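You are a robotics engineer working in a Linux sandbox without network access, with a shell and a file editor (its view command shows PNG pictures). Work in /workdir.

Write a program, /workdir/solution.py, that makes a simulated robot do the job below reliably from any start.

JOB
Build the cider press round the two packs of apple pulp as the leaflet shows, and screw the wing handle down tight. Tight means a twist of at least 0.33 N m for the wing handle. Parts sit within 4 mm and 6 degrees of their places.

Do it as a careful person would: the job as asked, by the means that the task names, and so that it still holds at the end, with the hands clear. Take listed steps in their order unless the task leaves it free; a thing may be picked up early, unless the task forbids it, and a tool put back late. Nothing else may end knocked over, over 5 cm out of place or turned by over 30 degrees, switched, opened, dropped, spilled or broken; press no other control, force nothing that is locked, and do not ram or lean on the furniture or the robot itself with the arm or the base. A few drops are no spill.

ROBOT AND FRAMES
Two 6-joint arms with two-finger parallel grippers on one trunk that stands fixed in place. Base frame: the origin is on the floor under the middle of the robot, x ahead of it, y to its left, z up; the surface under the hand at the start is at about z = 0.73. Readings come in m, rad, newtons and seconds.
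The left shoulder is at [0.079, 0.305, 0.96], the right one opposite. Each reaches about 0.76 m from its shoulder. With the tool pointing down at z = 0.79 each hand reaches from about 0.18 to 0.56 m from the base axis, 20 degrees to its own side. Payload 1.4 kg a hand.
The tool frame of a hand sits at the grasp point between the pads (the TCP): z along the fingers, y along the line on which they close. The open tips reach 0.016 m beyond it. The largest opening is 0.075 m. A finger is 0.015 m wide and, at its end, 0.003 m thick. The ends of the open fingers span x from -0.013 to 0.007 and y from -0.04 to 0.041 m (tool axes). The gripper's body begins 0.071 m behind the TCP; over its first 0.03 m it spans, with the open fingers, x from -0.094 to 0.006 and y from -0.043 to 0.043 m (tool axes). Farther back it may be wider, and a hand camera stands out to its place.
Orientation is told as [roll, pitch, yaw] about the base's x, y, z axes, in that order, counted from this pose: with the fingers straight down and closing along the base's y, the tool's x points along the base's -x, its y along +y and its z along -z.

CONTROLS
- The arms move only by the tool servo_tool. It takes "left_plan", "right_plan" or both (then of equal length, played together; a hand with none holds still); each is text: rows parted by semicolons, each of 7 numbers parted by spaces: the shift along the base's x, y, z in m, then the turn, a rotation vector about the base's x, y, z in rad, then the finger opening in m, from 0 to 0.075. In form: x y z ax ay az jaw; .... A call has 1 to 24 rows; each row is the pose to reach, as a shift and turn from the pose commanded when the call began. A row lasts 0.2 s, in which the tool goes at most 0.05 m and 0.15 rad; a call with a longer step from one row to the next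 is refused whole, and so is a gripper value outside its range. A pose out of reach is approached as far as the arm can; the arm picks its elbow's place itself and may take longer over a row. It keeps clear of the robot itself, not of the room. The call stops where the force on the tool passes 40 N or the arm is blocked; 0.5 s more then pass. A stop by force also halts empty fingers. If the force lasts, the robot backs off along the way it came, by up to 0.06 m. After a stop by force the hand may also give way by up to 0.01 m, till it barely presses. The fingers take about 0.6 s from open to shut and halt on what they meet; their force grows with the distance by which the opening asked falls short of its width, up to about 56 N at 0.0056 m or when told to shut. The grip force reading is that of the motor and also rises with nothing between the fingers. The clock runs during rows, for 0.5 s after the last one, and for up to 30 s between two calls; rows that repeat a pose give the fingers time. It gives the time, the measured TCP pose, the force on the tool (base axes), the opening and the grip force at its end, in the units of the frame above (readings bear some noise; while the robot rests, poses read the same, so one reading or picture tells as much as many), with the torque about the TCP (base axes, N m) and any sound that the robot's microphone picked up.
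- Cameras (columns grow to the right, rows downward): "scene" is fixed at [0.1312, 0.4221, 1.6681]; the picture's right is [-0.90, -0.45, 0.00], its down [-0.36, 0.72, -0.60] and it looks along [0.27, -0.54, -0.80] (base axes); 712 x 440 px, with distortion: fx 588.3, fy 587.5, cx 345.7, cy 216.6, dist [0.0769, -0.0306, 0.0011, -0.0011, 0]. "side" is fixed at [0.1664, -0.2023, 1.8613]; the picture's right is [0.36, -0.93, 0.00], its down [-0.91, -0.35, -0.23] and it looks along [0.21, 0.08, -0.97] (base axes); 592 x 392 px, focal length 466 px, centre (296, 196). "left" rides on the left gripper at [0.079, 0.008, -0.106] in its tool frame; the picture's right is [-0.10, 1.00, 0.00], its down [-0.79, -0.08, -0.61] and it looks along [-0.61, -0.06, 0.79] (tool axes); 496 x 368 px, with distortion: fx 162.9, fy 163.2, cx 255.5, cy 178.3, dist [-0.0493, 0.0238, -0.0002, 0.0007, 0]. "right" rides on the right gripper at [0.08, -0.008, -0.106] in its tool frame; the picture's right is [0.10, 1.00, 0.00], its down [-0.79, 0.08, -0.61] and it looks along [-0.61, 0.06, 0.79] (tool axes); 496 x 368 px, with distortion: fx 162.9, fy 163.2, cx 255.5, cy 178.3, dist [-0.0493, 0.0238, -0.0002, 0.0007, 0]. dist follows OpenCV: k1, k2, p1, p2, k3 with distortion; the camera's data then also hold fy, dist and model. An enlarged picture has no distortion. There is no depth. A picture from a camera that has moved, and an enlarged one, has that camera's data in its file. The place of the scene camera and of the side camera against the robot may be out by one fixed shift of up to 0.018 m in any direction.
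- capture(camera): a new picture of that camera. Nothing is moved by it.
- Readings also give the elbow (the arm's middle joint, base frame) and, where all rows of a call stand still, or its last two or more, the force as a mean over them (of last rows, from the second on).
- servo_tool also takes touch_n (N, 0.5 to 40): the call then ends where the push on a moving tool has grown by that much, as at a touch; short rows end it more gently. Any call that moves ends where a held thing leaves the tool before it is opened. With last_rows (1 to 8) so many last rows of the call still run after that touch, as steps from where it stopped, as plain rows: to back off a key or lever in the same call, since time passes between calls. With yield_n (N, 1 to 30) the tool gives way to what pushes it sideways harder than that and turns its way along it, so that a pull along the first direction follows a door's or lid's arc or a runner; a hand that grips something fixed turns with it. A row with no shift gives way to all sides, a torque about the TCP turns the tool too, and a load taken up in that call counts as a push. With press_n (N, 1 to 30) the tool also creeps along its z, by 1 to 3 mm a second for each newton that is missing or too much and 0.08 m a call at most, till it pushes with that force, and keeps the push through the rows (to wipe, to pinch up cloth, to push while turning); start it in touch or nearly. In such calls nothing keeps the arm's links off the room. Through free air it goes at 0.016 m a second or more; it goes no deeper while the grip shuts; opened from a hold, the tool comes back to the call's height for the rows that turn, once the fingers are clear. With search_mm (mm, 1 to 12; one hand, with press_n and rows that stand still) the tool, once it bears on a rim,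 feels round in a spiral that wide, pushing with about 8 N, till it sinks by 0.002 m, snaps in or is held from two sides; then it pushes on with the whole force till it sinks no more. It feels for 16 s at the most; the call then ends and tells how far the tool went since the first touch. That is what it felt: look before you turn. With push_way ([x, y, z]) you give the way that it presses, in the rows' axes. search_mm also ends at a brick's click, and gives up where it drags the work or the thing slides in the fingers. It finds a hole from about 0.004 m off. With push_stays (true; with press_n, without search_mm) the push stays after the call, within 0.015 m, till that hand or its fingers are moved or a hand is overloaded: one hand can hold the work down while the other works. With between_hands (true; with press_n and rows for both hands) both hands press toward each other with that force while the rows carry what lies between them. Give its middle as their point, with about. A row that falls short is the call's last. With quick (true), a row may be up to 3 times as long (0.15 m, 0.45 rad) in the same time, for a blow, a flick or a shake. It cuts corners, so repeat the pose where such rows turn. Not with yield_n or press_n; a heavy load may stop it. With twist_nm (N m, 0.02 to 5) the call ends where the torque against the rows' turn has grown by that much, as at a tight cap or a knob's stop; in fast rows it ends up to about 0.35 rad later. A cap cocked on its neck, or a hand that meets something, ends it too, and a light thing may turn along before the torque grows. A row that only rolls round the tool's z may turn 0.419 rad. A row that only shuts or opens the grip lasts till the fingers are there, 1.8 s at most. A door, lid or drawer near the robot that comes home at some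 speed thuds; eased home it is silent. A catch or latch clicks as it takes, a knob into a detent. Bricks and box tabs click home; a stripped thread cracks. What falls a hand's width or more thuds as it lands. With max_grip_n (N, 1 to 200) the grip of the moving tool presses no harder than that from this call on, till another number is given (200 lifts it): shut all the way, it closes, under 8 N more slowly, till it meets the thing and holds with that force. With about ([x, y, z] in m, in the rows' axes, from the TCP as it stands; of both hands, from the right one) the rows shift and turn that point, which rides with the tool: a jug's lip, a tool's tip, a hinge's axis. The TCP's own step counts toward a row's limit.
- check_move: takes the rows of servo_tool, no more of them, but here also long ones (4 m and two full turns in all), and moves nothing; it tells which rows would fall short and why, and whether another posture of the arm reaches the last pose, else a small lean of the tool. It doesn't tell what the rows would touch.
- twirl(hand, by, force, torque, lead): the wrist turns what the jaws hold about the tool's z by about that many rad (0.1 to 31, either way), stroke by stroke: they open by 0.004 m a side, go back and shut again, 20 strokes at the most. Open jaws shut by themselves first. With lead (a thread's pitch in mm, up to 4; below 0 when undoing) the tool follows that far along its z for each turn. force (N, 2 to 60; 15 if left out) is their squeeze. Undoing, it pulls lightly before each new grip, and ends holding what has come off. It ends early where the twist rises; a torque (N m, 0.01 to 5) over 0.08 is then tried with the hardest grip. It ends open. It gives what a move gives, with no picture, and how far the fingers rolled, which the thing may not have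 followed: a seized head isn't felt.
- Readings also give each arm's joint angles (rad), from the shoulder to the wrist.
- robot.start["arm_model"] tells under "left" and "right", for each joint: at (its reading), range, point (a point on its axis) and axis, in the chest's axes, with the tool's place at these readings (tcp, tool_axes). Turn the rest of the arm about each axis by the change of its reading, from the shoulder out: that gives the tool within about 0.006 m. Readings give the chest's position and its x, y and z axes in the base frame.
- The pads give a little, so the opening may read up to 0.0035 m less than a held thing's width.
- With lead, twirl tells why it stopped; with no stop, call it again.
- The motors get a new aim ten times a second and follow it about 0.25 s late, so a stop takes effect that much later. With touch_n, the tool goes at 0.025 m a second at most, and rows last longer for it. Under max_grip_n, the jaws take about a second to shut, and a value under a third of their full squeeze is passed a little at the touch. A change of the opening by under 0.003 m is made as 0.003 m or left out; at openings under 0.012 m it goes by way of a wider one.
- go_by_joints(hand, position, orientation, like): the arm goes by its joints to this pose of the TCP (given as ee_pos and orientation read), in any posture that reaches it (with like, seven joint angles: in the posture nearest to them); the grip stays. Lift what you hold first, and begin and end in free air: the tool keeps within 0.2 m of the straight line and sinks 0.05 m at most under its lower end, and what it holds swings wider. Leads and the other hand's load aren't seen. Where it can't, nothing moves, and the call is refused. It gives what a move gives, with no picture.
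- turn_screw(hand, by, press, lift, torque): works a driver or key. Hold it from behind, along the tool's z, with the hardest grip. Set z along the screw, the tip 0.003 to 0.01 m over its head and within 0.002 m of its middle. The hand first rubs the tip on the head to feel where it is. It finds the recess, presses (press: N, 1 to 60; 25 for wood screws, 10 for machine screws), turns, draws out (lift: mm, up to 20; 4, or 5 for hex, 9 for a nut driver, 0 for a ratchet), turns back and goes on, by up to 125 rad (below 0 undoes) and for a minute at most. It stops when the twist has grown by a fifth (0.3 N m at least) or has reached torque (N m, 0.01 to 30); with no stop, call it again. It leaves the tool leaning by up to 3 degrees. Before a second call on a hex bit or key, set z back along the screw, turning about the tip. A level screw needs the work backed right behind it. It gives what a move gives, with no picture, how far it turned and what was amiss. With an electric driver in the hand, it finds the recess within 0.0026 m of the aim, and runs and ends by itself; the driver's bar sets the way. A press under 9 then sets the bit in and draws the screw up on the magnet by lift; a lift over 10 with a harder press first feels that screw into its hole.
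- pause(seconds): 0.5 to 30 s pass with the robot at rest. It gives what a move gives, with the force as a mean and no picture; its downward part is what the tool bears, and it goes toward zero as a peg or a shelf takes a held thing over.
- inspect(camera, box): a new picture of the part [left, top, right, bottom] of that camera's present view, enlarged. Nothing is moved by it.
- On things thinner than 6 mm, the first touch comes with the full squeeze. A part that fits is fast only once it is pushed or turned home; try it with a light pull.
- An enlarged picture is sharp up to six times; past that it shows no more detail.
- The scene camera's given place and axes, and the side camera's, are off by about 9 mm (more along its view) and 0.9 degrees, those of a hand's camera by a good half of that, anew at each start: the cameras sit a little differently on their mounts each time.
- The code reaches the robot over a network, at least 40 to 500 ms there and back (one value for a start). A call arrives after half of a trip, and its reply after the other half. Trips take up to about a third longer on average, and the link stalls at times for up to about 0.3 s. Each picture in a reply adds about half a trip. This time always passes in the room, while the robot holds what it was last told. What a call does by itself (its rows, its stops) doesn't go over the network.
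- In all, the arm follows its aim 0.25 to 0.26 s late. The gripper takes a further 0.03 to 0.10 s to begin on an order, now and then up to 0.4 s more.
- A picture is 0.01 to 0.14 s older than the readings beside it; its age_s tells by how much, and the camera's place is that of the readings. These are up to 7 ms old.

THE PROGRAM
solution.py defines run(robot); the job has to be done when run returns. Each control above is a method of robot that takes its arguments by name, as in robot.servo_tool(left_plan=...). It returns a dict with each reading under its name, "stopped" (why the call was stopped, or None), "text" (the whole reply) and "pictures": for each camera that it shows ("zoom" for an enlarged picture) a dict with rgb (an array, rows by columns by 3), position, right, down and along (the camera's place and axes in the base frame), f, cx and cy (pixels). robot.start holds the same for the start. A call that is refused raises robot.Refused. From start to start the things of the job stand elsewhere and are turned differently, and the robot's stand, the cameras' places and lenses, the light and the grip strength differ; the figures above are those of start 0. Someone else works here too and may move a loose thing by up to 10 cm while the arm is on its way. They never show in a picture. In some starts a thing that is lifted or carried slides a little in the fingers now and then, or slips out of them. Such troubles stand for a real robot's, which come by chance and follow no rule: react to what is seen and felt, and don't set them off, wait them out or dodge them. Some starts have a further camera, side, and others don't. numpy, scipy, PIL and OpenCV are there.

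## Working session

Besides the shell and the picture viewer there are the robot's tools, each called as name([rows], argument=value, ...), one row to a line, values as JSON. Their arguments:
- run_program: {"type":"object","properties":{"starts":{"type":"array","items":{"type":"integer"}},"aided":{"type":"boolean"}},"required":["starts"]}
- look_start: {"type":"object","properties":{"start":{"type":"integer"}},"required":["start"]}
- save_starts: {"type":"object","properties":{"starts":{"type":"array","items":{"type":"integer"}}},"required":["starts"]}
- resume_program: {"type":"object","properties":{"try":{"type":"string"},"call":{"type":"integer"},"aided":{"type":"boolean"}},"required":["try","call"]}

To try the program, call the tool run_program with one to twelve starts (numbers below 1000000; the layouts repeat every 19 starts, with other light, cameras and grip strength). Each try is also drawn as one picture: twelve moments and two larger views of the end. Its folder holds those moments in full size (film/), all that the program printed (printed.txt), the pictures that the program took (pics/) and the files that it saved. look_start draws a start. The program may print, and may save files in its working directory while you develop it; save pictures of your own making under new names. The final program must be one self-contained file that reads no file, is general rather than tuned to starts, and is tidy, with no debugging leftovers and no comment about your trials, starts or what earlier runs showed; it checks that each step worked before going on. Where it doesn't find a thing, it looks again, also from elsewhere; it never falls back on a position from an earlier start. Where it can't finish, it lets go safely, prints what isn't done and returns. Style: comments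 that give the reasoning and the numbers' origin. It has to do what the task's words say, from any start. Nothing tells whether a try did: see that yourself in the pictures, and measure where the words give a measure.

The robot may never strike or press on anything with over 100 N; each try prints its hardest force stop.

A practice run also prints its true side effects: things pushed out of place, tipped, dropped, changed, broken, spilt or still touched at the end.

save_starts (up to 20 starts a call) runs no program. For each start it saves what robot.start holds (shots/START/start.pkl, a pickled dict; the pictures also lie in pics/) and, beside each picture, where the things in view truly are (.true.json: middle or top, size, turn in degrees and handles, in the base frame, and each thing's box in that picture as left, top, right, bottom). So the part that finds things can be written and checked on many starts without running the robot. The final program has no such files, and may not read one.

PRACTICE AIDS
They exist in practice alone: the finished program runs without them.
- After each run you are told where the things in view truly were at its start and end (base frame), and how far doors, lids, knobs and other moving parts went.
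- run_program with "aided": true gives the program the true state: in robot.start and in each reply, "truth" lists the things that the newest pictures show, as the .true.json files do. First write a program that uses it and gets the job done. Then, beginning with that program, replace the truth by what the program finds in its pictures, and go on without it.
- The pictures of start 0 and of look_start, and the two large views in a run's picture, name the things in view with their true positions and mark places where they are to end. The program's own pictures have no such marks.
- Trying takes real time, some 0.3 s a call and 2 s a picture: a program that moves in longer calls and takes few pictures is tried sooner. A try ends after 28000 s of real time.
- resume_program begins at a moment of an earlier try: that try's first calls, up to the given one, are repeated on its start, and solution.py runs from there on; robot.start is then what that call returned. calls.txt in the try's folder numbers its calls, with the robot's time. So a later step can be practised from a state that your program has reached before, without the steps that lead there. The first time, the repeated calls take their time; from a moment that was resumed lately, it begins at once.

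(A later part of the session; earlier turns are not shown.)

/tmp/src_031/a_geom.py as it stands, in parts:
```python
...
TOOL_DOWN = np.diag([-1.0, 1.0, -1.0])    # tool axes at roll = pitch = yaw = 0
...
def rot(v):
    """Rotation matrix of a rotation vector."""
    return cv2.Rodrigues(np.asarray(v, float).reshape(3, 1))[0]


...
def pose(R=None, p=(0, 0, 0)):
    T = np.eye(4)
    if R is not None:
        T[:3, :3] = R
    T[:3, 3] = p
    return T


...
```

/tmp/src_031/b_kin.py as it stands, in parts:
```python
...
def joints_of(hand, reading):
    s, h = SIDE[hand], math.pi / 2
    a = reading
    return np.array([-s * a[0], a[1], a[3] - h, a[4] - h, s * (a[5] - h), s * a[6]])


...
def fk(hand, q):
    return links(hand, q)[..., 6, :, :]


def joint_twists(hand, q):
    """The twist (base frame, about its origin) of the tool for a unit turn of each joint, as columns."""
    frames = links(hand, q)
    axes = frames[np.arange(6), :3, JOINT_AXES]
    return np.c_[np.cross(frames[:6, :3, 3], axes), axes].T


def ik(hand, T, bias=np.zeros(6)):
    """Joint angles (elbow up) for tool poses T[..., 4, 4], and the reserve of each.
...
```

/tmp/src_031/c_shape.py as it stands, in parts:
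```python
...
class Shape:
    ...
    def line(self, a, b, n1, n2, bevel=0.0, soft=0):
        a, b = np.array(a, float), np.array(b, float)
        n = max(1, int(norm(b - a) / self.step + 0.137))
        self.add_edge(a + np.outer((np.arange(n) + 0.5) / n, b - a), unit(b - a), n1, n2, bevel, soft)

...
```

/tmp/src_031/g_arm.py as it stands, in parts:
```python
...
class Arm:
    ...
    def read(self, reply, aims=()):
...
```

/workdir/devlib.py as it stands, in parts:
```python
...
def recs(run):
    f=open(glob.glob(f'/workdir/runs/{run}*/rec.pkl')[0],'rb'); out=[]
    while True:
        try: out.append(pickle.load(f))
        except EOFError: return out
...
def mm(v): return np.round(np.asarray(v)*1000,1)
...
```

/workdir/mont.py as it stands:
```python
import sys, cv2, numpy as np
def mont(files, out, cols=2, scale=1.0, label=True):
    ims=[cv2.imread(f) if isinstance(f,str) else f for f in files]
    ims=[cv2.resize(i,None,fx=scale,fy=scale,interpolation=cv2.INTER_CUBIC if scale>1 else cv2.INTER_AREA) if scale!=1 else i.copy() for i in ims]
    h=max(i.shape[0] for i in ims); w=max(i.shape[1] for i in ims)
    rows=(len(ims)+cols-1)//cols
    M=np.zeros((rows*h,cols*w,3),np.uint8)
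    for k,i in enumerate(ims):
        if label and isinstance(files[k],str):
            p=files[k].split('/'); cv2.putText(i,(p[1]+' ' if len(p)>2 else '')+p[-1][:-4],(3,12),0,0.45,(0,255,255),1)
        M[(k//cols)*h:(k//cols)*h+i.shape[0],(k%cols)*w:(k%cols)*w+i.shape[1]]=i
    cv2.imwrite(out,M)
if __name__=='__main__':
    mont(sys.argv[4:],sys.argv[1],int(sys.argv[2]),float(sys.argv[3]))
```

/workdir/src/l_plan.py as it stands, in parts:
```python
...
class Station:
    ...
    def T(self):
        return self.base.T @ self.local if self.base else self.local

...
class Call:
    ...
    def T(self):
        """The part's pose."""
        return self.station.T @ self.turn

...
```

```bash
cd /workdir && W=190 ./lg 032_start4 "PLAN|in hand|off \[|TROUBLE|SEATED|>>|BAD" | awk '($1>=505 && $1<=545)||($1>=670 && $1<=760)' | cut -c1-170; echo; W=190 ./lg 032_start18 "PLAN|in hand|off \[|TROUBLE|SEATED|>>|BAD" | awk '($1>=520 && $1<=600)'| cut -c1-170
```

```text
505 lower from off [-0.3  0.6 26.1] [0.06 0.2  0.03] F [ 0.5  0.1 -0.5] aim-read [ 2.5 -0.1  4.2] gap 41.2 t 848.1
509 lower to 15 True off [10.4  0.3 14.8] [-0.16 -2.2   0.4 ] F [-0.6  0.3 -0.4] aim-read [-3.9  0.1 -4.6] gap 41.2 t 856.1
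509 lower from off [10.4  0.3 14.8] [-0.16 -2.2   0.4 ] F [-0.6  0.3 -0.4] aim-read [-3.9  0.1 -4.6] gap 41.2 t 856.1
513 lower to 0 False off [ 9.  -0.7  4.2] [-0.18 -1.91  0.27] F [1.1 0.6 0.1] aim-read [-3.2 -0.4 -3.4] gap 41.2 t 863.7
518 in hand [-1.4  0.1 -1.3] [-0.16  5.84  0.23] REVISED [0.46 0.28] e16 o22 d1 c1.7
518    off [-10.8  -0.8  29.9] [ 0.19  6.06 -0.34] F [ 0.3 -0.3 -1.3] aim-read [1.9 0.2 5.5] gap 41.2 t 867.2
522 lower from off [-1.2 -0.1 25.2] [-0.01  0.29 -0.2 ] F [-1.1 -0.7 -5.9] aim-read [ 2.1 -0.3  5.2] gap 41.2 t 873.6
526 lower to 15 True off [ 5.6 -0.6 12.1] [-0.05 -1.12  0.08] F [ 0.7 -0.2 -1.3] aim-read [-2.1  1.  -1.9] gap 41.2 t 881.4
526 lower from off [ 5.6 -0.6 12.1] [-0.05 -1.12  0.08] F [ 0.7 -0.2 -1.3] aim-read [-2.1  1.  -1.9] gap 41.2 t 881.4
529 lower to 0 True off [ 5.2 -1.5 -0.2] [-0.15 -1.28 -0.09] F [ 0.   0.6 -0.4] aim-read [-1.6  0.2 -2. ] gap 41.2 t 886.4
534 NOT SEATED, rests at [0.471 0.282 0.796] up [-0.03  0.04  1.  ]
534 PLAN stave -67 right w11 z111: [0.47 0.29] e12 o22 d0 c1.3 > [ 0.57 -0.02] e15 o22 d9 c0.5 SEAT 1s
537   see 537 right stave q0.31 n12 s0 [ 0.6  0.2 -0.3] [ 0.03 -0.19  0.2 ] BAD
538 TROUBLE the stave is not where it was held False gap 33.0 at [0.47  0.281 0.796] t 902.3
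541   see 541 right stave q0.21 n17 s0 [-0.1  0.  -0.1] [ 0.07 -0.06 -0.07] BAD
545   see 543 right stave q0.26 n9 s3 [4.9 8.9 4.3] [7.84 2.05 2.64] BAD
545   see 543 right stave q0.26 n9 s3 [4.9 8.9 4.3] [7.84 2.05 2.64] BAD
545   see 543 right stave q0.23 n17 s0 [-0.2  0.1  0.7] [-0.05  0.07 -0.2 ] BAD
545   see 543 right stave q0.23 n17 s0 [-0.2  0.1  0.7] [-0.05  0.07 -0.2 ] BAD
545   see 543 right stave q0.23 n17 s0 [-0.2  0.1  0.7] [-0.05  0.07 -0.2 ] BAD
671 in hand [-1.1  0.1 -0.9] [ 0.   -0.1  -0.35] 
671    off [-0.5  1.1 39. ] [-0.11  0.87  0.01] F [ 2.1 -0.2 -0.8] aim-read [ 1.4 -0.4  4.9] gap 41.2 t 1139.3
676 in hand [-1.2  0.1 -0.8] [ 0.   -0.06 -0.34] 
676    off [ 0.2 -0.2 28.3] [ 0.23 -0.07 -0.2 ] F [-0.5 -1.1 -0.3] aim-read [2.3 0.9 3.4] gap 41.2 t 1143.8
680 lower from off [ 0.7 -0.2 26.6] [ 0.04 -0.18 -0.32] F [ 0.3 -1.2 -0.5] aim-read [2.9 0.1 4.8] gap 41.2 t 1149.5
684 lower to 15 False off [15.3 -1.3 21.9] [-0.17 -3.26 -0.26] F [-1.1  0.   1.5] aim-read [ -6.3   0.3 -10.7] gap 41.2 t 1157.3
688 in hand [-1.3  0.1 -0.9] [-0.04  0.27 -0.29] 
688    off [-0.8  0.6 29.7] [-0.06  0.56  0.1 ] F [-0.6 -0.5 -1.6] aim-read [ 2.6 -0.2  4.1] gap 41.2 t 1160.6
692 lower from off [-0.8  0.2 24.8] [0.08 0.21 0.09] F [ 1.   0.4 -0.2] aim-read [2.1 0.4 3.2] gap 41.2 t 1166.3
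696 lower to 15 True off [ 9.5 -0.9 15.1] [-0.24 -1.96  0.27] F [ 1.4 -0.1  0.1] aim-read [-4.5  0.1 -7.2] gap 41.2 t 1174.1
696 lower from off [ 9.5 -0.9 15.1] [-0.24 -1.96  0.27] F [ 1.4 -0.1  0.1] aim-read [-4.5  0.1 -7.2] gap 41.2 t 1174.1
700 lower to 0 False off [ 8.7 -0.8  3.5] [-0.21 -1.56  0.37] F [ 3.2 -0.5 -1.9] aim-read [-4.5  0.6 -5.1] gap 41.2 t 1181.7
705   see 705 scene rack q0.33 n172 s3 [ 0.2 -0.   0. ] [-0.    0.12 -0.11] BAD
707   see 707 side rack q0.36 n71 s1 [-0.   0.   0.1] [ 0.    0.01 -0.1 ] BAD
707 in hand [-1.3  0.1 -1.8] [-0.01  6.64  0.03] REVISED [0.46 0.28] e15 o22 d1 c1.9
707    off [-11.1   0.4  30.2] [ 0.35  6.42 -0.05] F [ 0.4 -1.2  0.3] aim-read [0.6 0.5 1.1] gap 41.2 t 1187.7
711 lower from off [ 0.6 -0.4 27.5] [-0.04 -0.22  0.16] F [-0.9  0.8 -1.5] aim-read [3.3 0.2 4.1] gap 41.2 t 1194.2
715 lower to 15 False off [14.6 -2.3 22.3] [-0.38 -3.48  0.36] F [ 0.8 -0.5  1.3] aim-read [ -5.1   0.2 -10.9] gap 41.2 t 1202.0
721   see 721 scene rack q0.34 n168 s4 [ 0.3 -0.  -0. ] [ 0.    0.14 -0.11] BAD
723   see 723 side rack q0.35 n77 s1 [-0.  -0.   0.1] [ 0.01  0.02 -0.11] BAD
723 in hand [0.2 0.1 0. ] [-0.    0.34  0.03] 
723    off [ 2.2  0.2 29.1] [ 0.13  0.13 -0.23] F [-0.4  0.2  0. ] aim-read [1.  0.3 1.8] gap 41.2 t 1209.1
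727 lower from off [-1.8  0.7 23.6] [0.11 0.68 0.28] F [ 0.4  0.  -2. ] aim-read [1.1 0.7 4.3] gap 41.2 t 1215.1
731 lower to 15 False off [11.8 -0.6 21.4] [-0.32 -3.14  0.51] F [0.  0.  3.7] aim-read [ -5.9   0.8 -13.5] gap 41.2 t 1222.9
732 TROUBLE the stave won't go home held True gap 41.2 at [0.464 0.282 0.822] t 1225.0
735   see 735 scene rack q0.24 n149 s3 [0.4 0.  0.1] [ 0.01  0.09 -0.01] BAD
737   see 737 side rack q0.22 n104 s0 [ 0.1 -0.1 -0. ] [ 0.    0.   -0.03] BAD
737 in hand [ 0.   0.  -0.4] [0.34 0.12 0.08] 
737    off [ 0.3  0.8 29.5] [-0.28  0.13 -0.14] F [-1.7 -0.3  0.9] aim-read [ 2.3 -0.9  2.3] gap 41.2 t 1228.9
740 lower from off [ 0.3  0.1 25.9] [ 0.26 -0.15  0.07] F [-0.1  0.1  0.1] aim-read [ 1.4 -0.4  2.2] gap 41.2 t 1233.6
744 lower to 15 True off [ 5.6 -0.3 12.6] [ 0.19 -1.2   0.23] F [ 0.7  0.  -0.2] aim-read [-2.5  0.2 -4.5] gap 41.2 t 1241.4
744 lower from off [ 5.6 -0.3 12.6] [ 0.19 -1.2   0.23] F [ 0.7  0.  -0.2] aim-read [-2.5  0.2 -4.5] gap 41.2 t 1241.4
747 lower to 0 True off [ 5.8 -1.8  1.9] [ 0.22 -1.38 -0.17] F [-2.  -0.7  3.2] aim-read [-2.4  1.  -6.2] gap 41.2 t 1246.4
754 NOT SEATED, rests at [0.516 0.392 0.796] up [-0.08  0.    1.  ]
754 PLAN stave 22 left w11 z106: [0.52 0.39] e44 o22 d0 c1.0 > [0.59 0.07] e45 o22 d5 c0.3 SEAT 1s

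524 in hand [ 0.1 -0.3 -1.9] [1.04 0.37 0.98] 
524    off [ 1.  -0.4 24.3] [-0.11 -0.22  0.03] F [ 1.2  0.3 -0.4] aim-read [ 2.6 -1.1  4.2] gap 9.9 t 908.9
528 lower from off [ 0.3 -0.7 22.1] [-0.01  0.07 -0.06] F [ 0.2 -0.1  0.1] aim-read [ 1.4 -0.5 -1.1] gap 9.9 t 915.3
531 lower to 10 True off [-1.3 -1.5 11.9] [-0.53  0.01 -0.25] F [-1.2  1.   2. ] aim-read [ 2.9 -0.4 -7.9] gap 9.9 t 920.7
531 lower from off [-1.3 -1.5 11.9] [-0.53  0.01 -0.25] F [-1.2  1.   2. ] aim-read [ 2.9 -0.4 -7.9] gap 9.9 t 920.7
535 lower to 4 False off [-1.8 -2.7 10.7] [-1.22  0.1  -0.44] F [-0.2  1.7  5.4] aim-read [  3.1  -0.6 -18.6] gap 9.9 t 928.4
539 in hand [ 0.4 -0.2 -2.3] [1.08 0.43 0.93] 
539    off [ 0.6  1.3 21.9] [-0.14  0.14  0.09] F [0.6 0.6 0.3] aim-read [ 1.5 -1.1  0.8] gap 9.9 t 932.1
543 lower from off [-0.9 -0.3 18.6] [-0.04  0.09 -0.06] F [ 1.  -0.3 -0.3] aim-read [ 2.8 -0.8  2.6] gap 9.9 t 938.4
547 lower to 10 False off [-0.3 -3.9 14.4] [-0.99  0.17  0.12] F [ 5.  -0.3  3.4] aim-read [  1.5   0.4 -13.2] gap 9.9 t 946.7
554 in hand [ 0.4 -0.2 -2.3] [1.09 0.47 0.89] 
554    off [ 0.2  0.6 22.4] [ 0.08  0.03 -0.07] F [0.  0.1 0. ] aim-read [ 2.6 -1.7  2.5] gap 9.9 t 954.3
558 lower from off [ 0.1 -0.8 22.7] [-0.06 -0.09 -0.17] F [-2.4  0.5  0. ] aim-read [ 2.7 -1.5  0.9] gap 9.9 t 960.8
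562 lower to 10 False off [-0.4 -3.7 14.3] [-0.94  0.07 -0.  ] F [-0.8  0.7  4. ] aim-read [  1.9  -1.6 -10.6] gap 9.9 t 969.2
569 in hand [ 0.6 -0.2 -2.6] [1.1  0.5  0.95] 
569    off [ 1.3  1.3 21.4] [ 0.07 -0.16 -0.03] F [ 2.4 -0.2 -0.3] aim-read [ 1.1 -2.   2.8] gap 9.9 t 976.8
573 lower from off [-0.3 -1.  21.4] [-0.16 -0.06  0.03] F [ 0.1  0.5 -0.1] aim-read [ 2.8 -1.3  5.1] gap 9.9 t 983.3
577 lower to 10 False off [ 3.4 -4.7 16.2] [-0.8  -0.59  0.21] F [ 0.8 -0.7  0.6] aim-read [-0.3  0.4 -3.7] gap 9.9 t 991.6
578 TROUBLE the stave won't go home held True gap 9.9 at [0.59  0.096 0.841] t 993.5
586 in hand [-0.7 -0.1  0.5] [0.14 0.03 0.12] 
586    off [-2.  -1.1 29. ] [-0.19  0.4  -0.32] F [ 1.9 -0.3 -0.9] aim-read [1.  1.2 1.7] gap 9.9 t 1007.0
590 lower from off [ 0.2  0.  25.6] [ 0.16 -0.02 -0.1 ] F [-0.4 -0.4 -0.2] aim-read [ 0.4  0.9 -0.2] gap 9.9 t 1013.5
591 lower to 15 True off [-0.2 -0.3 16.6] [ 0.11  0.25 -0.15] F [-0.1 -0.2 -0.1] aim-read [ 0.4  0.7 -2.3] gap 9.9 t 1015.4
591 lower from off [-0.2 -0.3 16.6] [ 0.11  0.25 -0.15] F [-0.1 -0.2 -0.1] aim-read [ 0.4  0.7 -2.3] gap 9.9 t 1015.4
592 lower to 0 True off [-0.5 -0.1  1.5] [ 0.1   0.26 -0.1 ] F [0.  0.8 0.3] aim-read [-0.2  1.1 -2.5] gap 9.9 t 1017.5
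598 NOT SEATED, rests at [0.432 0.432 0.796] up [0. 0. 1.]
598 PLAN stave 22 left w11 z106: [0.43 0.43] e45 o22 d0 c0.0 > [0.59 0.1 ] e45 o22 d5 c0.4 SEAT 1s
```

```bash
cd /workdir && W=190 ./lg 032_start4 "." | awk '($1>=484 && $1<=534)' | cut -c1-150; ls runs/032_start4/ov | awk '$1>="0495" && $1<="0540"' | tr '\n' ' '
```

```text
485   see 485 side stave q0.71 n26 s0 [0.5 0.5 0. ] [-0.01  0.06  0.09] 
487   see 487 left stave q0.74 n14 s0 [-0.1 -0.4  0.1] [ 0.04  0.05 -0.  ] 
488   see 488 scene stave q0.70 n29 s0 [-0.2  0.2  0. ] [-0.08 -0.02 -0.45] 
491 taken gap 41.2 width 42.0 F [ 0.6  0.5 -1.5] aim-read [3.4 0.7 7.3] grip 50.2
492   see 492 left stave q0.70 n20 s0 [-1.1  0.5  0. ] [ 0.25  0.46 -0.02] 
492 in hand [-1.   0.1 -0.5] [-0.07  0.27  0.22] 
492    off [105.8 100.2  34.6] [ 0.22  1.63 -0.22] F [ 0.6  0.5 -1.5] aim-read [3.4 0.7 7.3] gap 41.2 t 833.9
494   see 494 scene rack q0.77 n162 s0 [-0.1  0.  -0.2] [-0.    0.    0.02] 
494   see 494 scene stave q0.72 n22 s0 [ 0.4 -0.1 -0.2] [-0.06 -0.28  0.08] 
495   see 495 left rack q0.69 n100 s0 [ 0.2  0.2 -0.2] [0.03 0.05 0.04] 
495   see 495 left stave q0.68 n20 s0 [0.4 0.  0.1] [-0.01 -0.03  0.  ] 
495 in hand [-1.   0.1 -0.4] [-0.19 -0.02  0.14] 
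495    off [-0.7 -0.8 39.3] [-0.16 -0.04 -0.08] F [ 1.3 -0.4 -1.1] aim-read [2.2 0.7 3.7] gap 41.2 t 836.7
500   see 500 scene rack q0.77 n168 s0 [-0.1  0.  -0.2] [-0.01 -0.    0.  ] 
500   see 500 scene stave q0.73 n22 s0 [ 0.4 -0.2  0.3] [-0.1  -0.15 -0.02] 
501   see 501 left rack q0.72 n94 s1 [-0.2  0.  -0.7] [0.   0.09 0.04] 
501   see 501 left stave q0.71 n20 s0 [0.  0.1 0.2] [ 0.04 -0.04 -0.  ] 
501 in hand [-1.   0.1 -0.4] [-0.2  -0.19  0.06] 
501    off [-1.7 -1.8 27. ] [-0.27  0.18 -0.2 ] F [-0.6 -1.3  0.5] aim-read [1.8 0.8 2.6] gap 41.2 t 842.4
505 lower from off [-0.3  0.6 26.1] [0.06 0.2  0.03] F [ 0.5  0.1 -0.5] aim-read [ 2.5 -0.1  4.2] gap 41.2 t 848.1
509 lower to 15 True off [10.4  0.3 14.8] [-0.16 -2.2   0.4 ] F [-0.6  0.3 -0.4] aim-read [-3.9  0.1 -4.6] gap 41.2 t 856.1
509 lower from off [10.4  0.3 14.8] [-0.16 -2.2   0.4 ] F [-0.6  0.3 -0.4] aim-read [-3.9  0.1 -4.6] gap 41.2 t 856.1
513 lower to 0 False off [ 9.  -0.7  4.2] [-0.18 -1.91  0.27] F [1.1 0.6 0.1] aim-read [-3.2 -0.4 -3.4] gap 41.2 t 863.7
516   see 516 scene rack q0.73 n168 s31 [-1.5  0.4 -0.5] [ 0.    0.03 -0.17] 
516   see 516 scene stave q0.74 n24 s10 [-10.8   0.5   0.9] [ 0.03  6.02 -0.1 ] 
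517   see 517 left rack q0.71 n91 s1 [-0.8  0.4 -0.6] [0.07 0.05 0.02] 
517   see 517 left stave q0.69 n20 s1 [0.1 0.1 0.4] [ 0.05 -0.06 -0.04] 
518   see 518 side rack q0.68 n72 s18 [-1.2  0.3 -0.3] [ 0.02 -0.03 -0.1 ] 
518   see 518 side stave q0.66 n10 s0 [ 0. -0.  0.] [0.02 0.02 0.  ] 
518 in hand [-1.4  0.1 -1.3] [-0.16  5.84  0.23] REVISED [0.46 0.28] e16 o22 d1 c1.7
518    off [-10.8  -0.8  29.9] [ 0.19  6.06 -0.34] F [ 0.3 -0.3 -1.3] aim-read [1.9 0.2 5.5] gap 41.2 t 867.2
522 lower from off [-1.2 -0.1 25.2] [-0.01  0.29 -0.2 ] F [-1.1 -0.7 -5.9] aim-read [ 2.1 -0.3  5.2] gap 41.2 t 873.6
526 lower to 15 True off [ 5.6 -0.6 12.1] [-0.05 -1.12  0.08] F [ 0.7 -0.2 -1.3] aim-read [-2.1  1.  -1.9] gap 41.2 t 881.4
526 lower from off [ 5.6 -0.6 12.1] [-0.05 -1.12  0.08] F [ 0.7 -0.2 -1.3] aim-read [-2.1  1.  -1.9] gap 41.2 t 881.4
529 lower to 0 True off [ 5.2 -1.5 -0.2] [-0.15 -1.28 -0.09] F [ 0.   0.6 -0.4] aim-read [-1.6  0.2 -2. ] gap 41.2 t 886.4
533   see 533 side stave q0.68 n31 s11 [-0.7  4.   0.9] [2.16 2.84 0.01] 
534   see 534 scene pan q0.77 n4 s1 [ 0.2 -0.2 -0. ] [0.03 0.03 0.  ] 
534   see 534 scene stave q0.41 n32 s1 [-0.6 -0.2  0.2] [-0.1   0.11  0.14] 
534 NOT SEATED, rests at [0.471 0.282 0.796] up [-0.03  0.04  1.  ]
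534 PLAN stave -67 right w11 z111: [0.47 0.29] e12 o22 d0 c1.3 > [ 0.57 -0.02] e15 o22 d9 c0.5 SEAT 1s
0495.jpg 0500.jpg 0501.jpg 0516.jpg 0517.jpg 0518.jpg 0533.jpg 0534.jpg 0537.jpg 0538.jpg 
```

```bash
cd /workdir && python3 mont.py /tmp/m.png 2 1.0 runs/032_start4/ov/{0500,0501,0518,0533}.jpg
```

```text
(no output)
```

View /tmp/m.png

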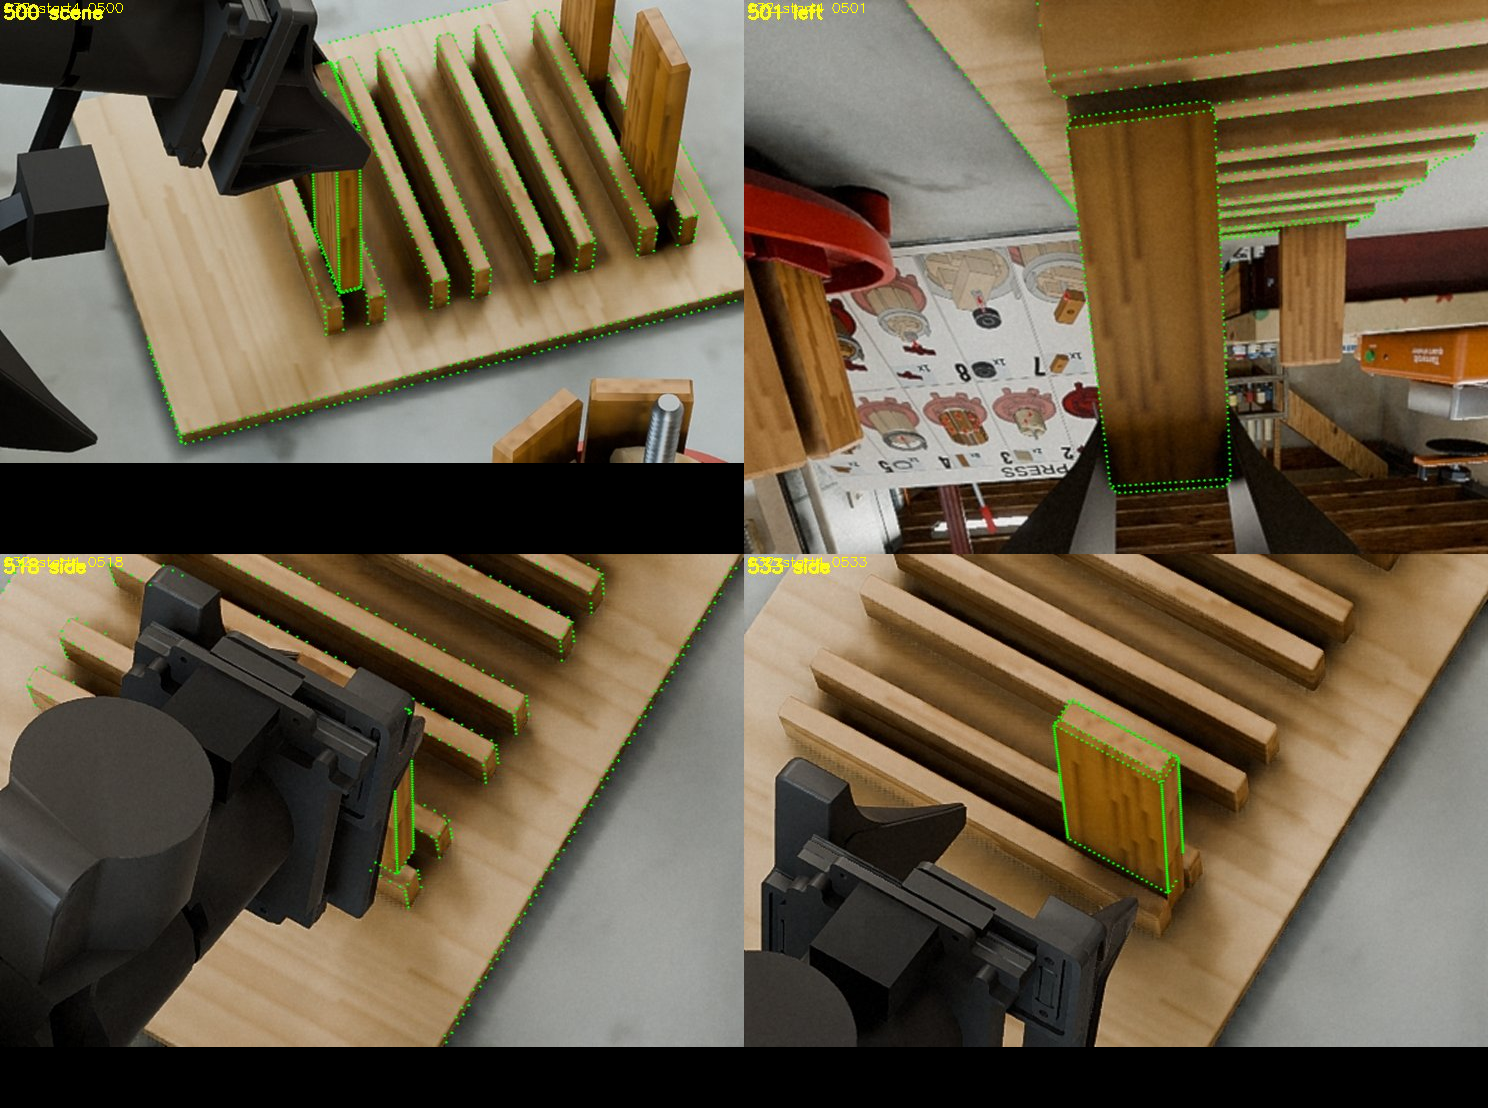

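```bash
cd /workdir && cat > /tmp/r3.py <<'E'
exec(open('/workdir/devlib.py').read())
R=recs(sys.argv[1]); h=sys.argv[2]; a,b=int(sys.argv[3]),int(sys.argv[4])
def rd(r): return pose(Rotation.from_euler('xyz',r[h+'_orientation']).as_matrix()@TOOL_DOWN,r[h+'_ee_pos'])
aim=rd(R[0][2])
for n,(name,k,r) in enumerate(R):
    if name=='servo_tool' and h+'_plan' in k:
        rows=np.array([[float(x) for x in row.split()] for row in k[h+'_plan'].split(';')])
        aim=pose(rot(rows[-1,3:6])@aim[:3,:3],aim[:3,3]+rows[-1,:3])
        if r['stopped'] or 'out of reach' in r['text']: aim=rd(r)
        if a<=n<=b:
            q=joints_of(h,r[h+'_joint angles'])
            print(n,len(rows),'aim',mm(aim[:3,3]),'read',mm(rd(r)[:3,3]),'lag',mm(ik(h,aim)[0]-q),'F',r[h+'_wrist_force'],'T',r[h+'_wrist_torque'])
            last=q
print(np.round(last,2))
E
python3 /tmp/r3.py 032_start4 left 502 514;  python3 /tmp/r3.py 032_start4 left 679 685; python3 /tmp/r3.py 032_start18 left 526 548 
```

```text
502 3 aim [465.2 275.6 870.4] read [464.1 274.4 868.4] lag [ 1.1 -2.5 -2.4 -2.2  4.7 -0.1] F [-0.4, -0.3, 0.4] T [-0.01, 0.0, 0.03]
503 3 aim [464.4 276.3 869.9] read [461.8 275.3 866.1] lag [ -0.3  -2.5  -3.  -10.    4.8  -2.7] F [0.4, -0.1, 0.3] T [-0.03, 0.0, 0.0]
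504 3 aim [465.8 275.6 871.9] read [463.1 275.5 867.6] lag [ -1.6   0.1  -1.  -16.8   4.3  -0.2] F [1.1, -1.2, -0.7] T [-0.01, 0.0, 0.04]
505 3 aim [465.8 275.  872. ] read [463.1 275.2 867.6] lag [ -1.    1.8   1.  -24.1   5.    1.2] F [0.5, 0.1, -0.5] T [0.01, -0.01, -0.01]
506 6 aim [465.8 274.6 861. ] read [464.  275.3 862.5] lag [-4.2 12.7 -5.8 -5.1  5.2  1.3] F [-3.1, 0.1, 4.4] T [-0.02, 0.3, 0.03]
507 3 aim [465.8 274.6 858. ] read [465.3 275.2 862.5] lag [-4.2 14.5 -6.1  4.4  4.2  1.3] F [-3.3, 0.4, 5.2] T [0.03, 0.31, 0.04]
508 7 aim [465.8 274.6 855. ] read [468.  274.4 862.1] lag [-0.2 13.5 -2.5 13.9  2.2  4.3] F [-3.2, 0.2, 3.5] T [0.02, 0.2, 0.02]
509 10 aim [465.8 274.6 852. ] read [469.3 274.3 856.3] lag [-0.2 -1.4  5.8 17.4 -2.8  1.3] F [-0.6, 0.3, -0.4] T [0.06, -0.07, 0.02]
510 5 aim [465.6 273.6 845.6] read [469.4 273.4 850.7] lag [ 0.2  5.3  6.   4.5 -2.6  1.4] F [0.6, -0.1, 0.7] T [0.05, -0.05, 0.04]
511 3 aim [465.6 273.6 845.6] read [469.4 273.4 850.7] lag [ 0.2  5.3  6.   4.5 -2.6  1.4] F [0.8, -0.5, 0.5] T [0.04, -0.05, -0.02]
512 7 aim [465.6 273.6 845.6] read [469.5 273.8 849.6] lag [ 0.2 -0.7  8.   9.5 -2.6  1.4] F [1.5, -0.2, -0.3] T [0.04, -0.07, -0.01]
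513 10 aim [465.6 273.6 842.6] read [468.9 274.  846.1] lag [-0.8 -1.2  4.7 10.3 -1.6 -0.6] F [1.1, 0.6, 0.1] T [0.02, -0.06, 0.02]
514 8 aim [465.8 274.2 876.1] read [464.1 274.  870.6] lag [  0.9 -13.2  -3.6   2.6  -2.   -0.8] F [-0.6, 1.3, -1.0] T [-0.01, -0.05, -0.02]
[-0.12  0.21  1.09 -2.49  0.16  0.09]
679 3 aim [464.5 275.6 869.7] read [461.1 275.7 864.6] lag [ 0.7 -4.4 -6.4 -6.6 -1.8 -3.8] F [0.2, -0.5, -1.1] T [0.03, -0.02, 0.0]
680 3 aim [465.9 275.1 872.3] read [462.9 274.9 867.6] lag [-1.  -6.5 -6.4 -1.6  4.6  0. ] F [0.3, -1.2, -0.5] T [0.02, 0.01, 0.01]
681 6 aim [465.9 275.  861.2] read [466.7 274.7 863.5] lag [-1.3  3.7  0.6  6.3  4.8  0.1] F [-1.8, 0.2, 1.6] T [0.02, 0.06, 0.05]
682 3 aim [465.9 275.  858.2] read [467.9 274.1 863.2] lag [ 0.7 10.6  0.3  4.7  4.8  0.1] F [-0.6, 0.4, 2.6] T [0.02, 0.11, 0.0]
683 7 aim [465.9 275.  855.2] read [470.  274.7 863.2] lag [-1.3  7.5  1.9 22.2  4.8  4.1] F [-0.6, 0.4, 3.9] T [0.04, 0.15, 0.03]
684 10 aim [465.9 275.  852.2] read [472.1 274.7 862.9] lag [-1.3  7.6  6.2 26.8  1.8  5.1] F [-1.1, 0.0, 1.5] T [0.09, 0.06, 0.05]
685 7 aim [465.9 275.1 876.4] read [463.4 275.1 871.5] lag [-1.2 -9.7 -6.   3.2  4.5  4. ] F [0.5, 0.2, -1.9] T [-0.02, -0.03, 0.01]
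[-0.12  0.2   1.09 -2.49  0.15  0.07]
526 3 aim [598.8  85.3 901.6] read [596.9  86.3 898.8] lag [  0.5   1.6 -10.6   0.4  -2.5   0.7] F [0.4, -0.5, -0.1] T [0.02, -0.02, 0.03]
527 3 aim [598.9  85.9 901. ] read [597.   87.  901.2] lag [ -0.5   0.9   2.6 -14.2  -0.5   2.1] F [-2.9, 0.6, -1.1] T [0.01, -0.02, 0.0]
528 3 aim [599.   86.1 898. ] read [597.7  86.6 899.2] lag [ -0.6  -2.6  13.9 -22.4   1.    2.8] F [0.2, -0.1, 0.1] T [0.01, 0.02, -0.03]
529 6 aim [599.   85.9 887. ] read [597.   86.5 889.3] lag [ -0.9   0.9  11.8 -24.9   1.1   1.9] F [0.1, 0.1, 1.1] T [0.07, 0.09, 0.0]
530 3 aim [599.   85.9 884. ] read [597.2  86.9 889.1] lag [ -0.9   3.4  19.3 -35.    1.1   1.9] F [0.4, -0.6, 1.3] T [0.11, 0.09, -0.02]
531 7 aim [599.   85.9 881. ] read [596.3  86.8 888.8] lag [ -0.9  15.1   5.7 -24.    8.1   1.9] F [-1.2, 1.0, 2.0] T [0.07, 0.15, -0.03]
532 3 aim [599.   85.9 878. ] read [596.5  86.  888.7] lag [ -0.9  17.8  12.8 -33.9   8.1   1.9] F [2.1, 0.7, 3.7] T [0.16, 0.24, -0.08]
533 3 aim [599.   85.9 875. ] read [596.6  86.  888.5] lag [ -0.9  20.7  17.7 -42.7   8.1   1.9] F [2.4, 1.1, 5.8] T [0.25, 0.3, -0.11]
534 7 aim [599.   85.9 872. ] read [596.   86.6 887.7] lag [ -4.9  26.7  10.5 -38.4  20.1   1.9] F [-3.3, 1.7, 3.8] T [0.07, 0.2, -0.18]
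535 10 aim [599.   85.9 869. ] read [596.   86.7 887.5] lag [ -4.9  31.8  14.  -42.1  20.1   1.9] F [-0.2, 1.7, 5.4] T [0.17, 0.29, -0.19]
536 8 aim [599.1  86.4 902. ] read [597.6  87.2 902. ] lag [-1.9  0.7  0.6 -8.5  4.   1.8] F [-2.8, 1.5, -0.9] T [-0.02, -0.02, -0.02]
537 3 aim [598.3  85.7 900.1] read [596.9  87.2 899.1] lag [-2.9  1.1 -2.6 -3.9  8.3  0. ] F [0.6, 0.6, 0.3] T [0.01, 0.03, -0.04]
540 3 aim [598.   83.8 899.3] read [596.2  84.9 898.3] lag [-0.3  2.9 -5.1 -6.   0.8 -1.2] F [0.4, -0.2, 0.3] T [-0.01, -0.02, 0.0]
541 3 aim [598.6  83.9 899.4] read [597.   85.3 897.4] lag [ 0.3  3.4 -7.6 -2.1 -4.8 -0.9] F [-0.5, -0.1, -0.5] T [0.02, 0.0, -0.02]
542 3 aim [598.6  84.5 900.2] read [596.5  85.7 900.2] lag [ -1.4   3.4  -1.1 -12.6  -2.8   1. ] F [-2.6, 0.8, -0.3] T [0.0, -0.05, 0.03]
543 3 aim [599.4  85.2 898.4] read [596.7  86.2 895.8] lag [ -0.2   2.8 -10.   -2.1  -0.9  -0.2] F [1.0, -0.3, -0.3] T [0.07, 0.0, -0.01]
544 6 aim [599.5  85.2 887.4] read [598.6  84.9 892.4] lag [  1.7   6.4   8.8 -17.6  -0.9  -0.1] F [2.4, -0.5, 2.5] T [0.08, 0.05, -0.06]
545 3 aim [599.5  85.2 884.4] read [598.4  85.1 892.1] lag [ -0.3   8.9  14.4 -25.7  -0.9  -2.1] F [-0.1, 0.6, 2.0] T [0.07, 0.08, -0.04]
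546 7 aim [599.5  85.2 881.4] read [598.   85.4 891.7] lag [ -1.3  16.5   7.8 -21.7   6.1  -5.1] F [0.5, -0.4, 4.0] T [0.1, 0.11, -0.02]
547 10 aim [599.5  85.2 878.4] read [598.1  85.1 891.7] lag [ -1.3  17.3  18.9 -31.6   9.1  -9.1] F [5.0, -0.3, 3.4] T [0.09, 0.13, -0.01]
548 7 aim [599.4  85.3 902.4] read [597.1  86.9 901.5] lag [ -1.2   2.2  -2.3 -11.2   2.1  -4.2] F [-1.4, -0.1, -0.6] T [-0.04, -0.03, 0.0]
[-0.27  0.83 -0.48 -0.99 -0.54 -0.67]
```

```bash
cd /workdir && cat > /tmp/r4.py <<'E'
exec(open('/workdir/devlib.py').read())
import matplotlib; matplotlib.use('Agg'); import matplotlib.pyplot as plt
E
python3 -c "import matplotlib" 2>&1; cat > /tmp/r4.py <<'E'
exec(open('/workdir/devlib.py').read())
im=np.full((900,1500,3),255,np.uint8)
for row,(run,h) in enumerate([('032_start4','left'),('032_start18','left'),('032_start7','left')]):
    R=recs(run)
    def rd(r): return pose(Rotation.from_euler('xyz',r[h+'_orientation']).as_matrix()@TOOL_DOWN,r[h+'_ee_pos'])
    aim=rd(R[0][2]); X=[];Y=[];N=[]
    for n,(name,k,r) in enumerate(R):
        if name=='servo_tool' and h+'_plan' in k:
            rows=np.array([[float(x) for x in row.split()] for row in k[h+'_plan'].split(';')])
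            aim=pose(rot(rows[-1,3:6])@aim[:3,:3],aim[:3,3]+rows[-1,:3])
            if r['stopped'] or 'out of reach' in r['text']: aim=rd(r)
            if len(rows)<2 or np.abs(rows[-1]-rows[-2]).max()>0: continue
            q=joints_of(h,r[h+'_joint angles']); F=np.array(r[h+'_wrist_force']); T=np.array(r[h+'_wrist_torque'])
            X.append(ik(h,aim)[0]-q); Y.append(-joint_twists(h,q).T@np.r_[F,T+np.cross(fk(h,q)[:3,3],F)]); N.append(n)
    X=np.array(X);Y=np.array(Y)
    for j in range(1,6):
        ox,oy=(j-1)*300+150,row*300+150; sy=[40,40,40,150,150,300][j]
        cv2.line(im,(ox-140,oy),(ox+140,oy),(0,0,0));cv2.line(im,(ox,oy-140),(ox,oy+140),(0,0,0))
        for x,y,n in zip(X[:,j],Y[:,j],N): cv2.circle(im,(int(ox+x*2800),int(oy-y*sy)),2,(0,0,255) if (row==1 and 526<=n<=578) or (row==0 and 502<=n<=513) else (160,0,0),-1)
    print(run,np.round((X*Y).sum(0)/(X*X).sum(0),1),np.round([np.corrcoef(X[:,j],Y[:,j])[0,1] for j in range(6)],2))
cv2.imwrite('/tmp/m.png',im)
E
python3 /tmp/r4.py
```

```text
Traceback (most recent call last):
  File "<string>", line 1, in <module>
    import matplotlib
ModuleNotFoundError: No module named 'matplotlib'
032_start4 [71.6 45.7 43.8 12.   9.8  7.3] [0.91 0.61 0.57 0.68 0.9  0.6 ]
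032_start18 [61.8 40.8 34.7  8.8  9.9  5. ] [0.65 0.62 0.45 0.38 0.75 0.33]
032_start7 [71.8 45.7 32.9 10.8 10.3  7. ] [0.91 0.64 0.45 0.62 0.95 0.66]
```

View /tmp/m.png

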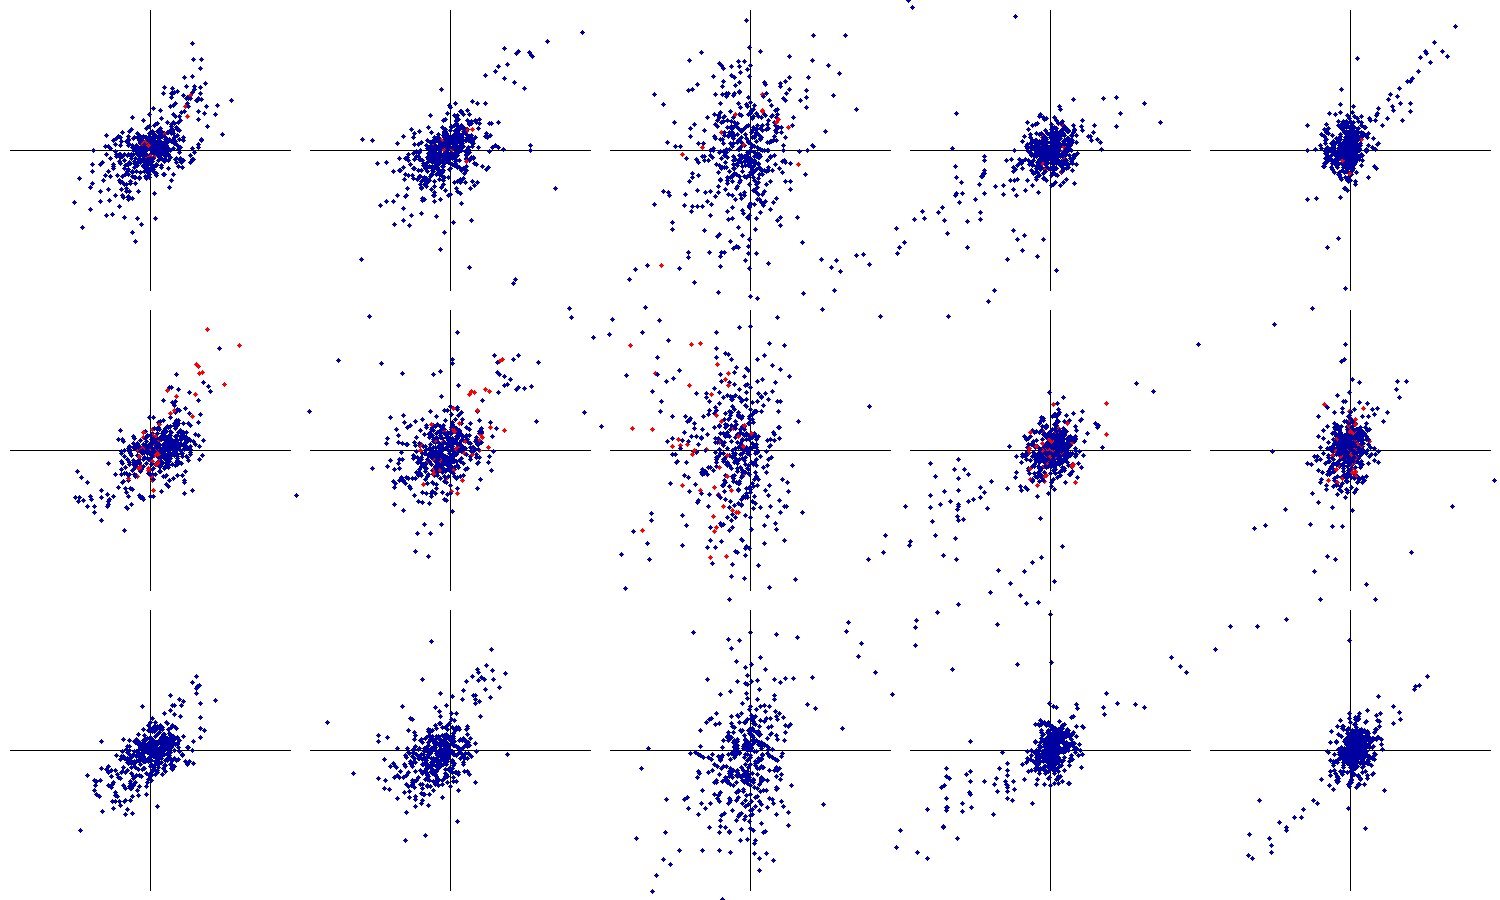

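```bash
cd /workdir && cat > /tmp/r5.py <<'E'
exec(open('/workdir/devlib.py').read())
def seq(run,h):
    R=recs(run)
    def rd(r): return pose(Rotation.from_euler('xyz',r[h+'_orientation']).as_matrix()@TOOL_DOWN,r[h+'_ee_pos'])
    aim=rd(R[0][2]); out=[]
    for n,(name,k,r) in enumerate(R):
        if name=='servo_tool' and h+'_plan' in k:
            rows=np.array([[float(x) for x in row.split()] for row in k[h+'_plan'].split(';')])
            aim=pose(rot(rows[-1,3:6])@aim[:3,:3],aim[:3,3]+rows[-1,:3])
            if r['stopped'] or 'out of reach' in r['text']: break
            out.append((n,rows,aim,ik(h,aim)[0],joints_of(h,r[h+'_joint angles']),r))
    return out
if __name__=='__main__':
  for run,h,a,b in (('032_start4','left',495,507),('032_start18','left',519,531),('032_start18','left',536,545)):
    S=seq(run,h)
    for p,s in zip(S,S[1:]):
        if a<=s[0]<=b: print(s[0],len(s[1]),'step',mm(s[1][-1,:3]),mm(s[1][-1,3:6]),'dq aim',mm(s[3]-p[3])[1:4],'dq read',mm(s[4]-p[4])[1:4],'lag',mm(s[3]-s[4])[1:4])
E
python3 /tmp/r5.py
```

```text
496 3 step [  0.7   0.6 -11.1] [2.7 0.8 1.5] dq aim [ 55.7   8.  -62.9] dq read [ 54.   6. -70.] lag [ 1.   0.3 -4.8]
497 3 step [-1.8  0.6 -3.1] [ 3.6 12.1 -0.1] dq aim [2.1 1.8 8.1] dq read [0. 0. 9.] lag [ 3.1  2.1 -5.8]
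498 3 step [-0.7 -0.  -0.9] [-4.5  2.8  1.6] dq aim [0.3 1.7 1. ] dq read [2. 3. 2.] lag [ 1.4  0.8 -6.8]
499 3 step [ 0.8 -0.9  1.2] [-5.6 -4.2 -6.5] dq aim [-1.  -0.9 -2.6] dq read [0. 0. 3.] lag [  0.4  -0.1 -12.4]
502 3 step [ 1.3  1.4 -0.7] [ 5.  -2.9  3.7] dq aim [ 9.1 -2.3 -9.8] dq read [ 12.   0. -20.] lag [-2.5 -2.4 -2.2]
503 3 step [-0.7  0.6 -0.5] [1.9 5.2 5.7] dq aim [-3.  -0.6  9.2] dq read [-3.  0. 17.] lag [ -2.5  -3.  -10. ]
504 3 step [ 1.4 -0.6  1.9] [ 1.1 -9.  -2.6] dq aim [ 0.6 -1.  -8.8] dq read [-2. -3. -2.] lag [  0.1  -1.  -16.8]
505 3 step [ 0.  -0.6  0.2] [-2.4 -3.6  0.1] dq aim [ 1.7  2.1 -7.3] dq read [0. 0. 0.] lag [  1.8   1.  -24.1]
506 6 step [ -0.1  -0.4 -11.1] [-0.  0. -1.] dq aim [ 56.8   8.2 -65. ] dq read [ 46.  15. -84.] lag [12.7 -5.8 -5.1]
507 3 step [ 0.  0. -3.] [0. 0. 0.] dq aim [ 15.8   1.7 -17.6] dq read [ 14.   2. -27.] lag [14.5 -6.1  4.4]
519 5 step [-11.3  -9.3 -12.4] [17.4 17.2 -7.8] dq aim [-15.8  66.1 -33.5] dq read [ -7.  67. -30.] lag [-3.9 -7.2 -2.6]
520 3 step [1.8 0.3 6.1] [ -1.7 -16.4   1.6] dq aim [-11.4   2.3  -6.7] dq read [-5. -4.  3.] lag [-10.3  -0.9 -12.3]
521 3 step [ 1.  -0.4  2.8] [-6.3 -8.2 -2.2] dq aim [-4.5  2.2 -7. ] dq read [-9.  4. -8.] lag [ -5.8  -2.7 -11.3]
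522 3 step [ 0.   0.5 -1.8] [0.1 3.5 0.2] dq aim [ 3.7 -0.6  0.5] dq read [ 2.  0. -2.] lag [-4.1 -3.3 -8.9]
525 3 step [-0.6 -0.  -3.4] [ 0.2  4.4 -0.6] dq aim [ 3.4  5.9 -5.1] dq read [  0.  10. -11.] lag [-0.7 -7.4 -2.9]
526 3 step [-0.5 -0.  -0.6] [ 0.3  4.6 -0.4] dq aim [ 2.2 -3.2  5.4] dq read [0. 0. 2.] lag [  1.6 -10.6   0.4]
527 3 step [ 0.1  0.6 -0.6] [3.4 2.8 3.4] dq aim [ 2.3 -3.8  4.4] dq read [  3. -17.  19.] lag [  0.9   2.6 -14.2]
528 3 step [ 0.1  0.2 -3. ] [ 0.5 -1.2  1.3] dq aim [  0.5  11.3 -13.2] dq read [ 4.  0. -5.] lag [ -2.6  13.9 -22.4]
529 6 step [  0.   -0.2 -11. ] [-0.   0.  -0.2] dq aim [  8.5  28.9 -37.5] dq read [  5.  31. -35.] lag [  0.9  11.8 -24.9]
530 3 step [ 0.  0. -3.] [0. 0. 0.] dq aim [  2.5   7.6 -10.1] dq read [0. 0. 0.] lag [  3.4  19.3 -35. ]
531 7 step [ 0.  0. -3.] [0. 0. 0.] dq aim [  2.6   7.3 -10. ] dq read [ -9.  21. -21.] lag [ 15.1   5.7 -24. ]
536 8 step [ 0.1  0.6 33. ] [ 0.  -0.   0.8] dq aim [-28.1 -82.4 110.6] dq read [  3. -69.  77.] lag [ 0.7  0.6 -8.5]
537 3 step [-0.9 -0.8 -1.9] [ 4.7  0.6 -1.6] dq aim [ 0.4  4.8 -2.5] dq read [ 0.  8. -7.] lag [ 1.1 -2.6 -3.9]
540 3 step [-0.2 -1.9 -0.8] [ 2.9 -1.2 -1.2] dq aim [ 1.8 -0.5 -2.1] dq read [0. 2. 0.] lag [ 2.9 -5.1 -6. ]
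541 3 step [0.6 0.2 0.1] [-6.8 -1.1 -1.7] dq aim [ 0.4  1.5 -5. ] dq read [ 0.  4. -9.] lag [ 3.4 -7.6 -2.1]
542 3 step [-0.   0.6  0.8] [-3.6  1.9 -0.8] dq aim [-0.  -2.5  3.5] dq read [ 0. -9. 14.] lag [  3.4  -1.1 -12.6]
543 3 step [ 0.8  0.7 -1.8] [ 0.6 -1.8  2.9] dq aim [ 1.5  5.1 -8.6] dq read [  2.  14. -19.] lag [  2.8 -10.   -2.1]
544 6 step [  0.1  -0.1 -11. ] [-0.  0.  0.] dq aim [  8.6  28.9 -37.5] dq read [  5.  10. -22.] lag [  6.4   8.8 -17.6]
545 3 step [ 0.  0. -3.] [0. 0. 0.] dq aim [  2.5   7.6 -10.1] dq read [ 0.  2. -2.] lag [  8.9  14.4 -25.7]
```

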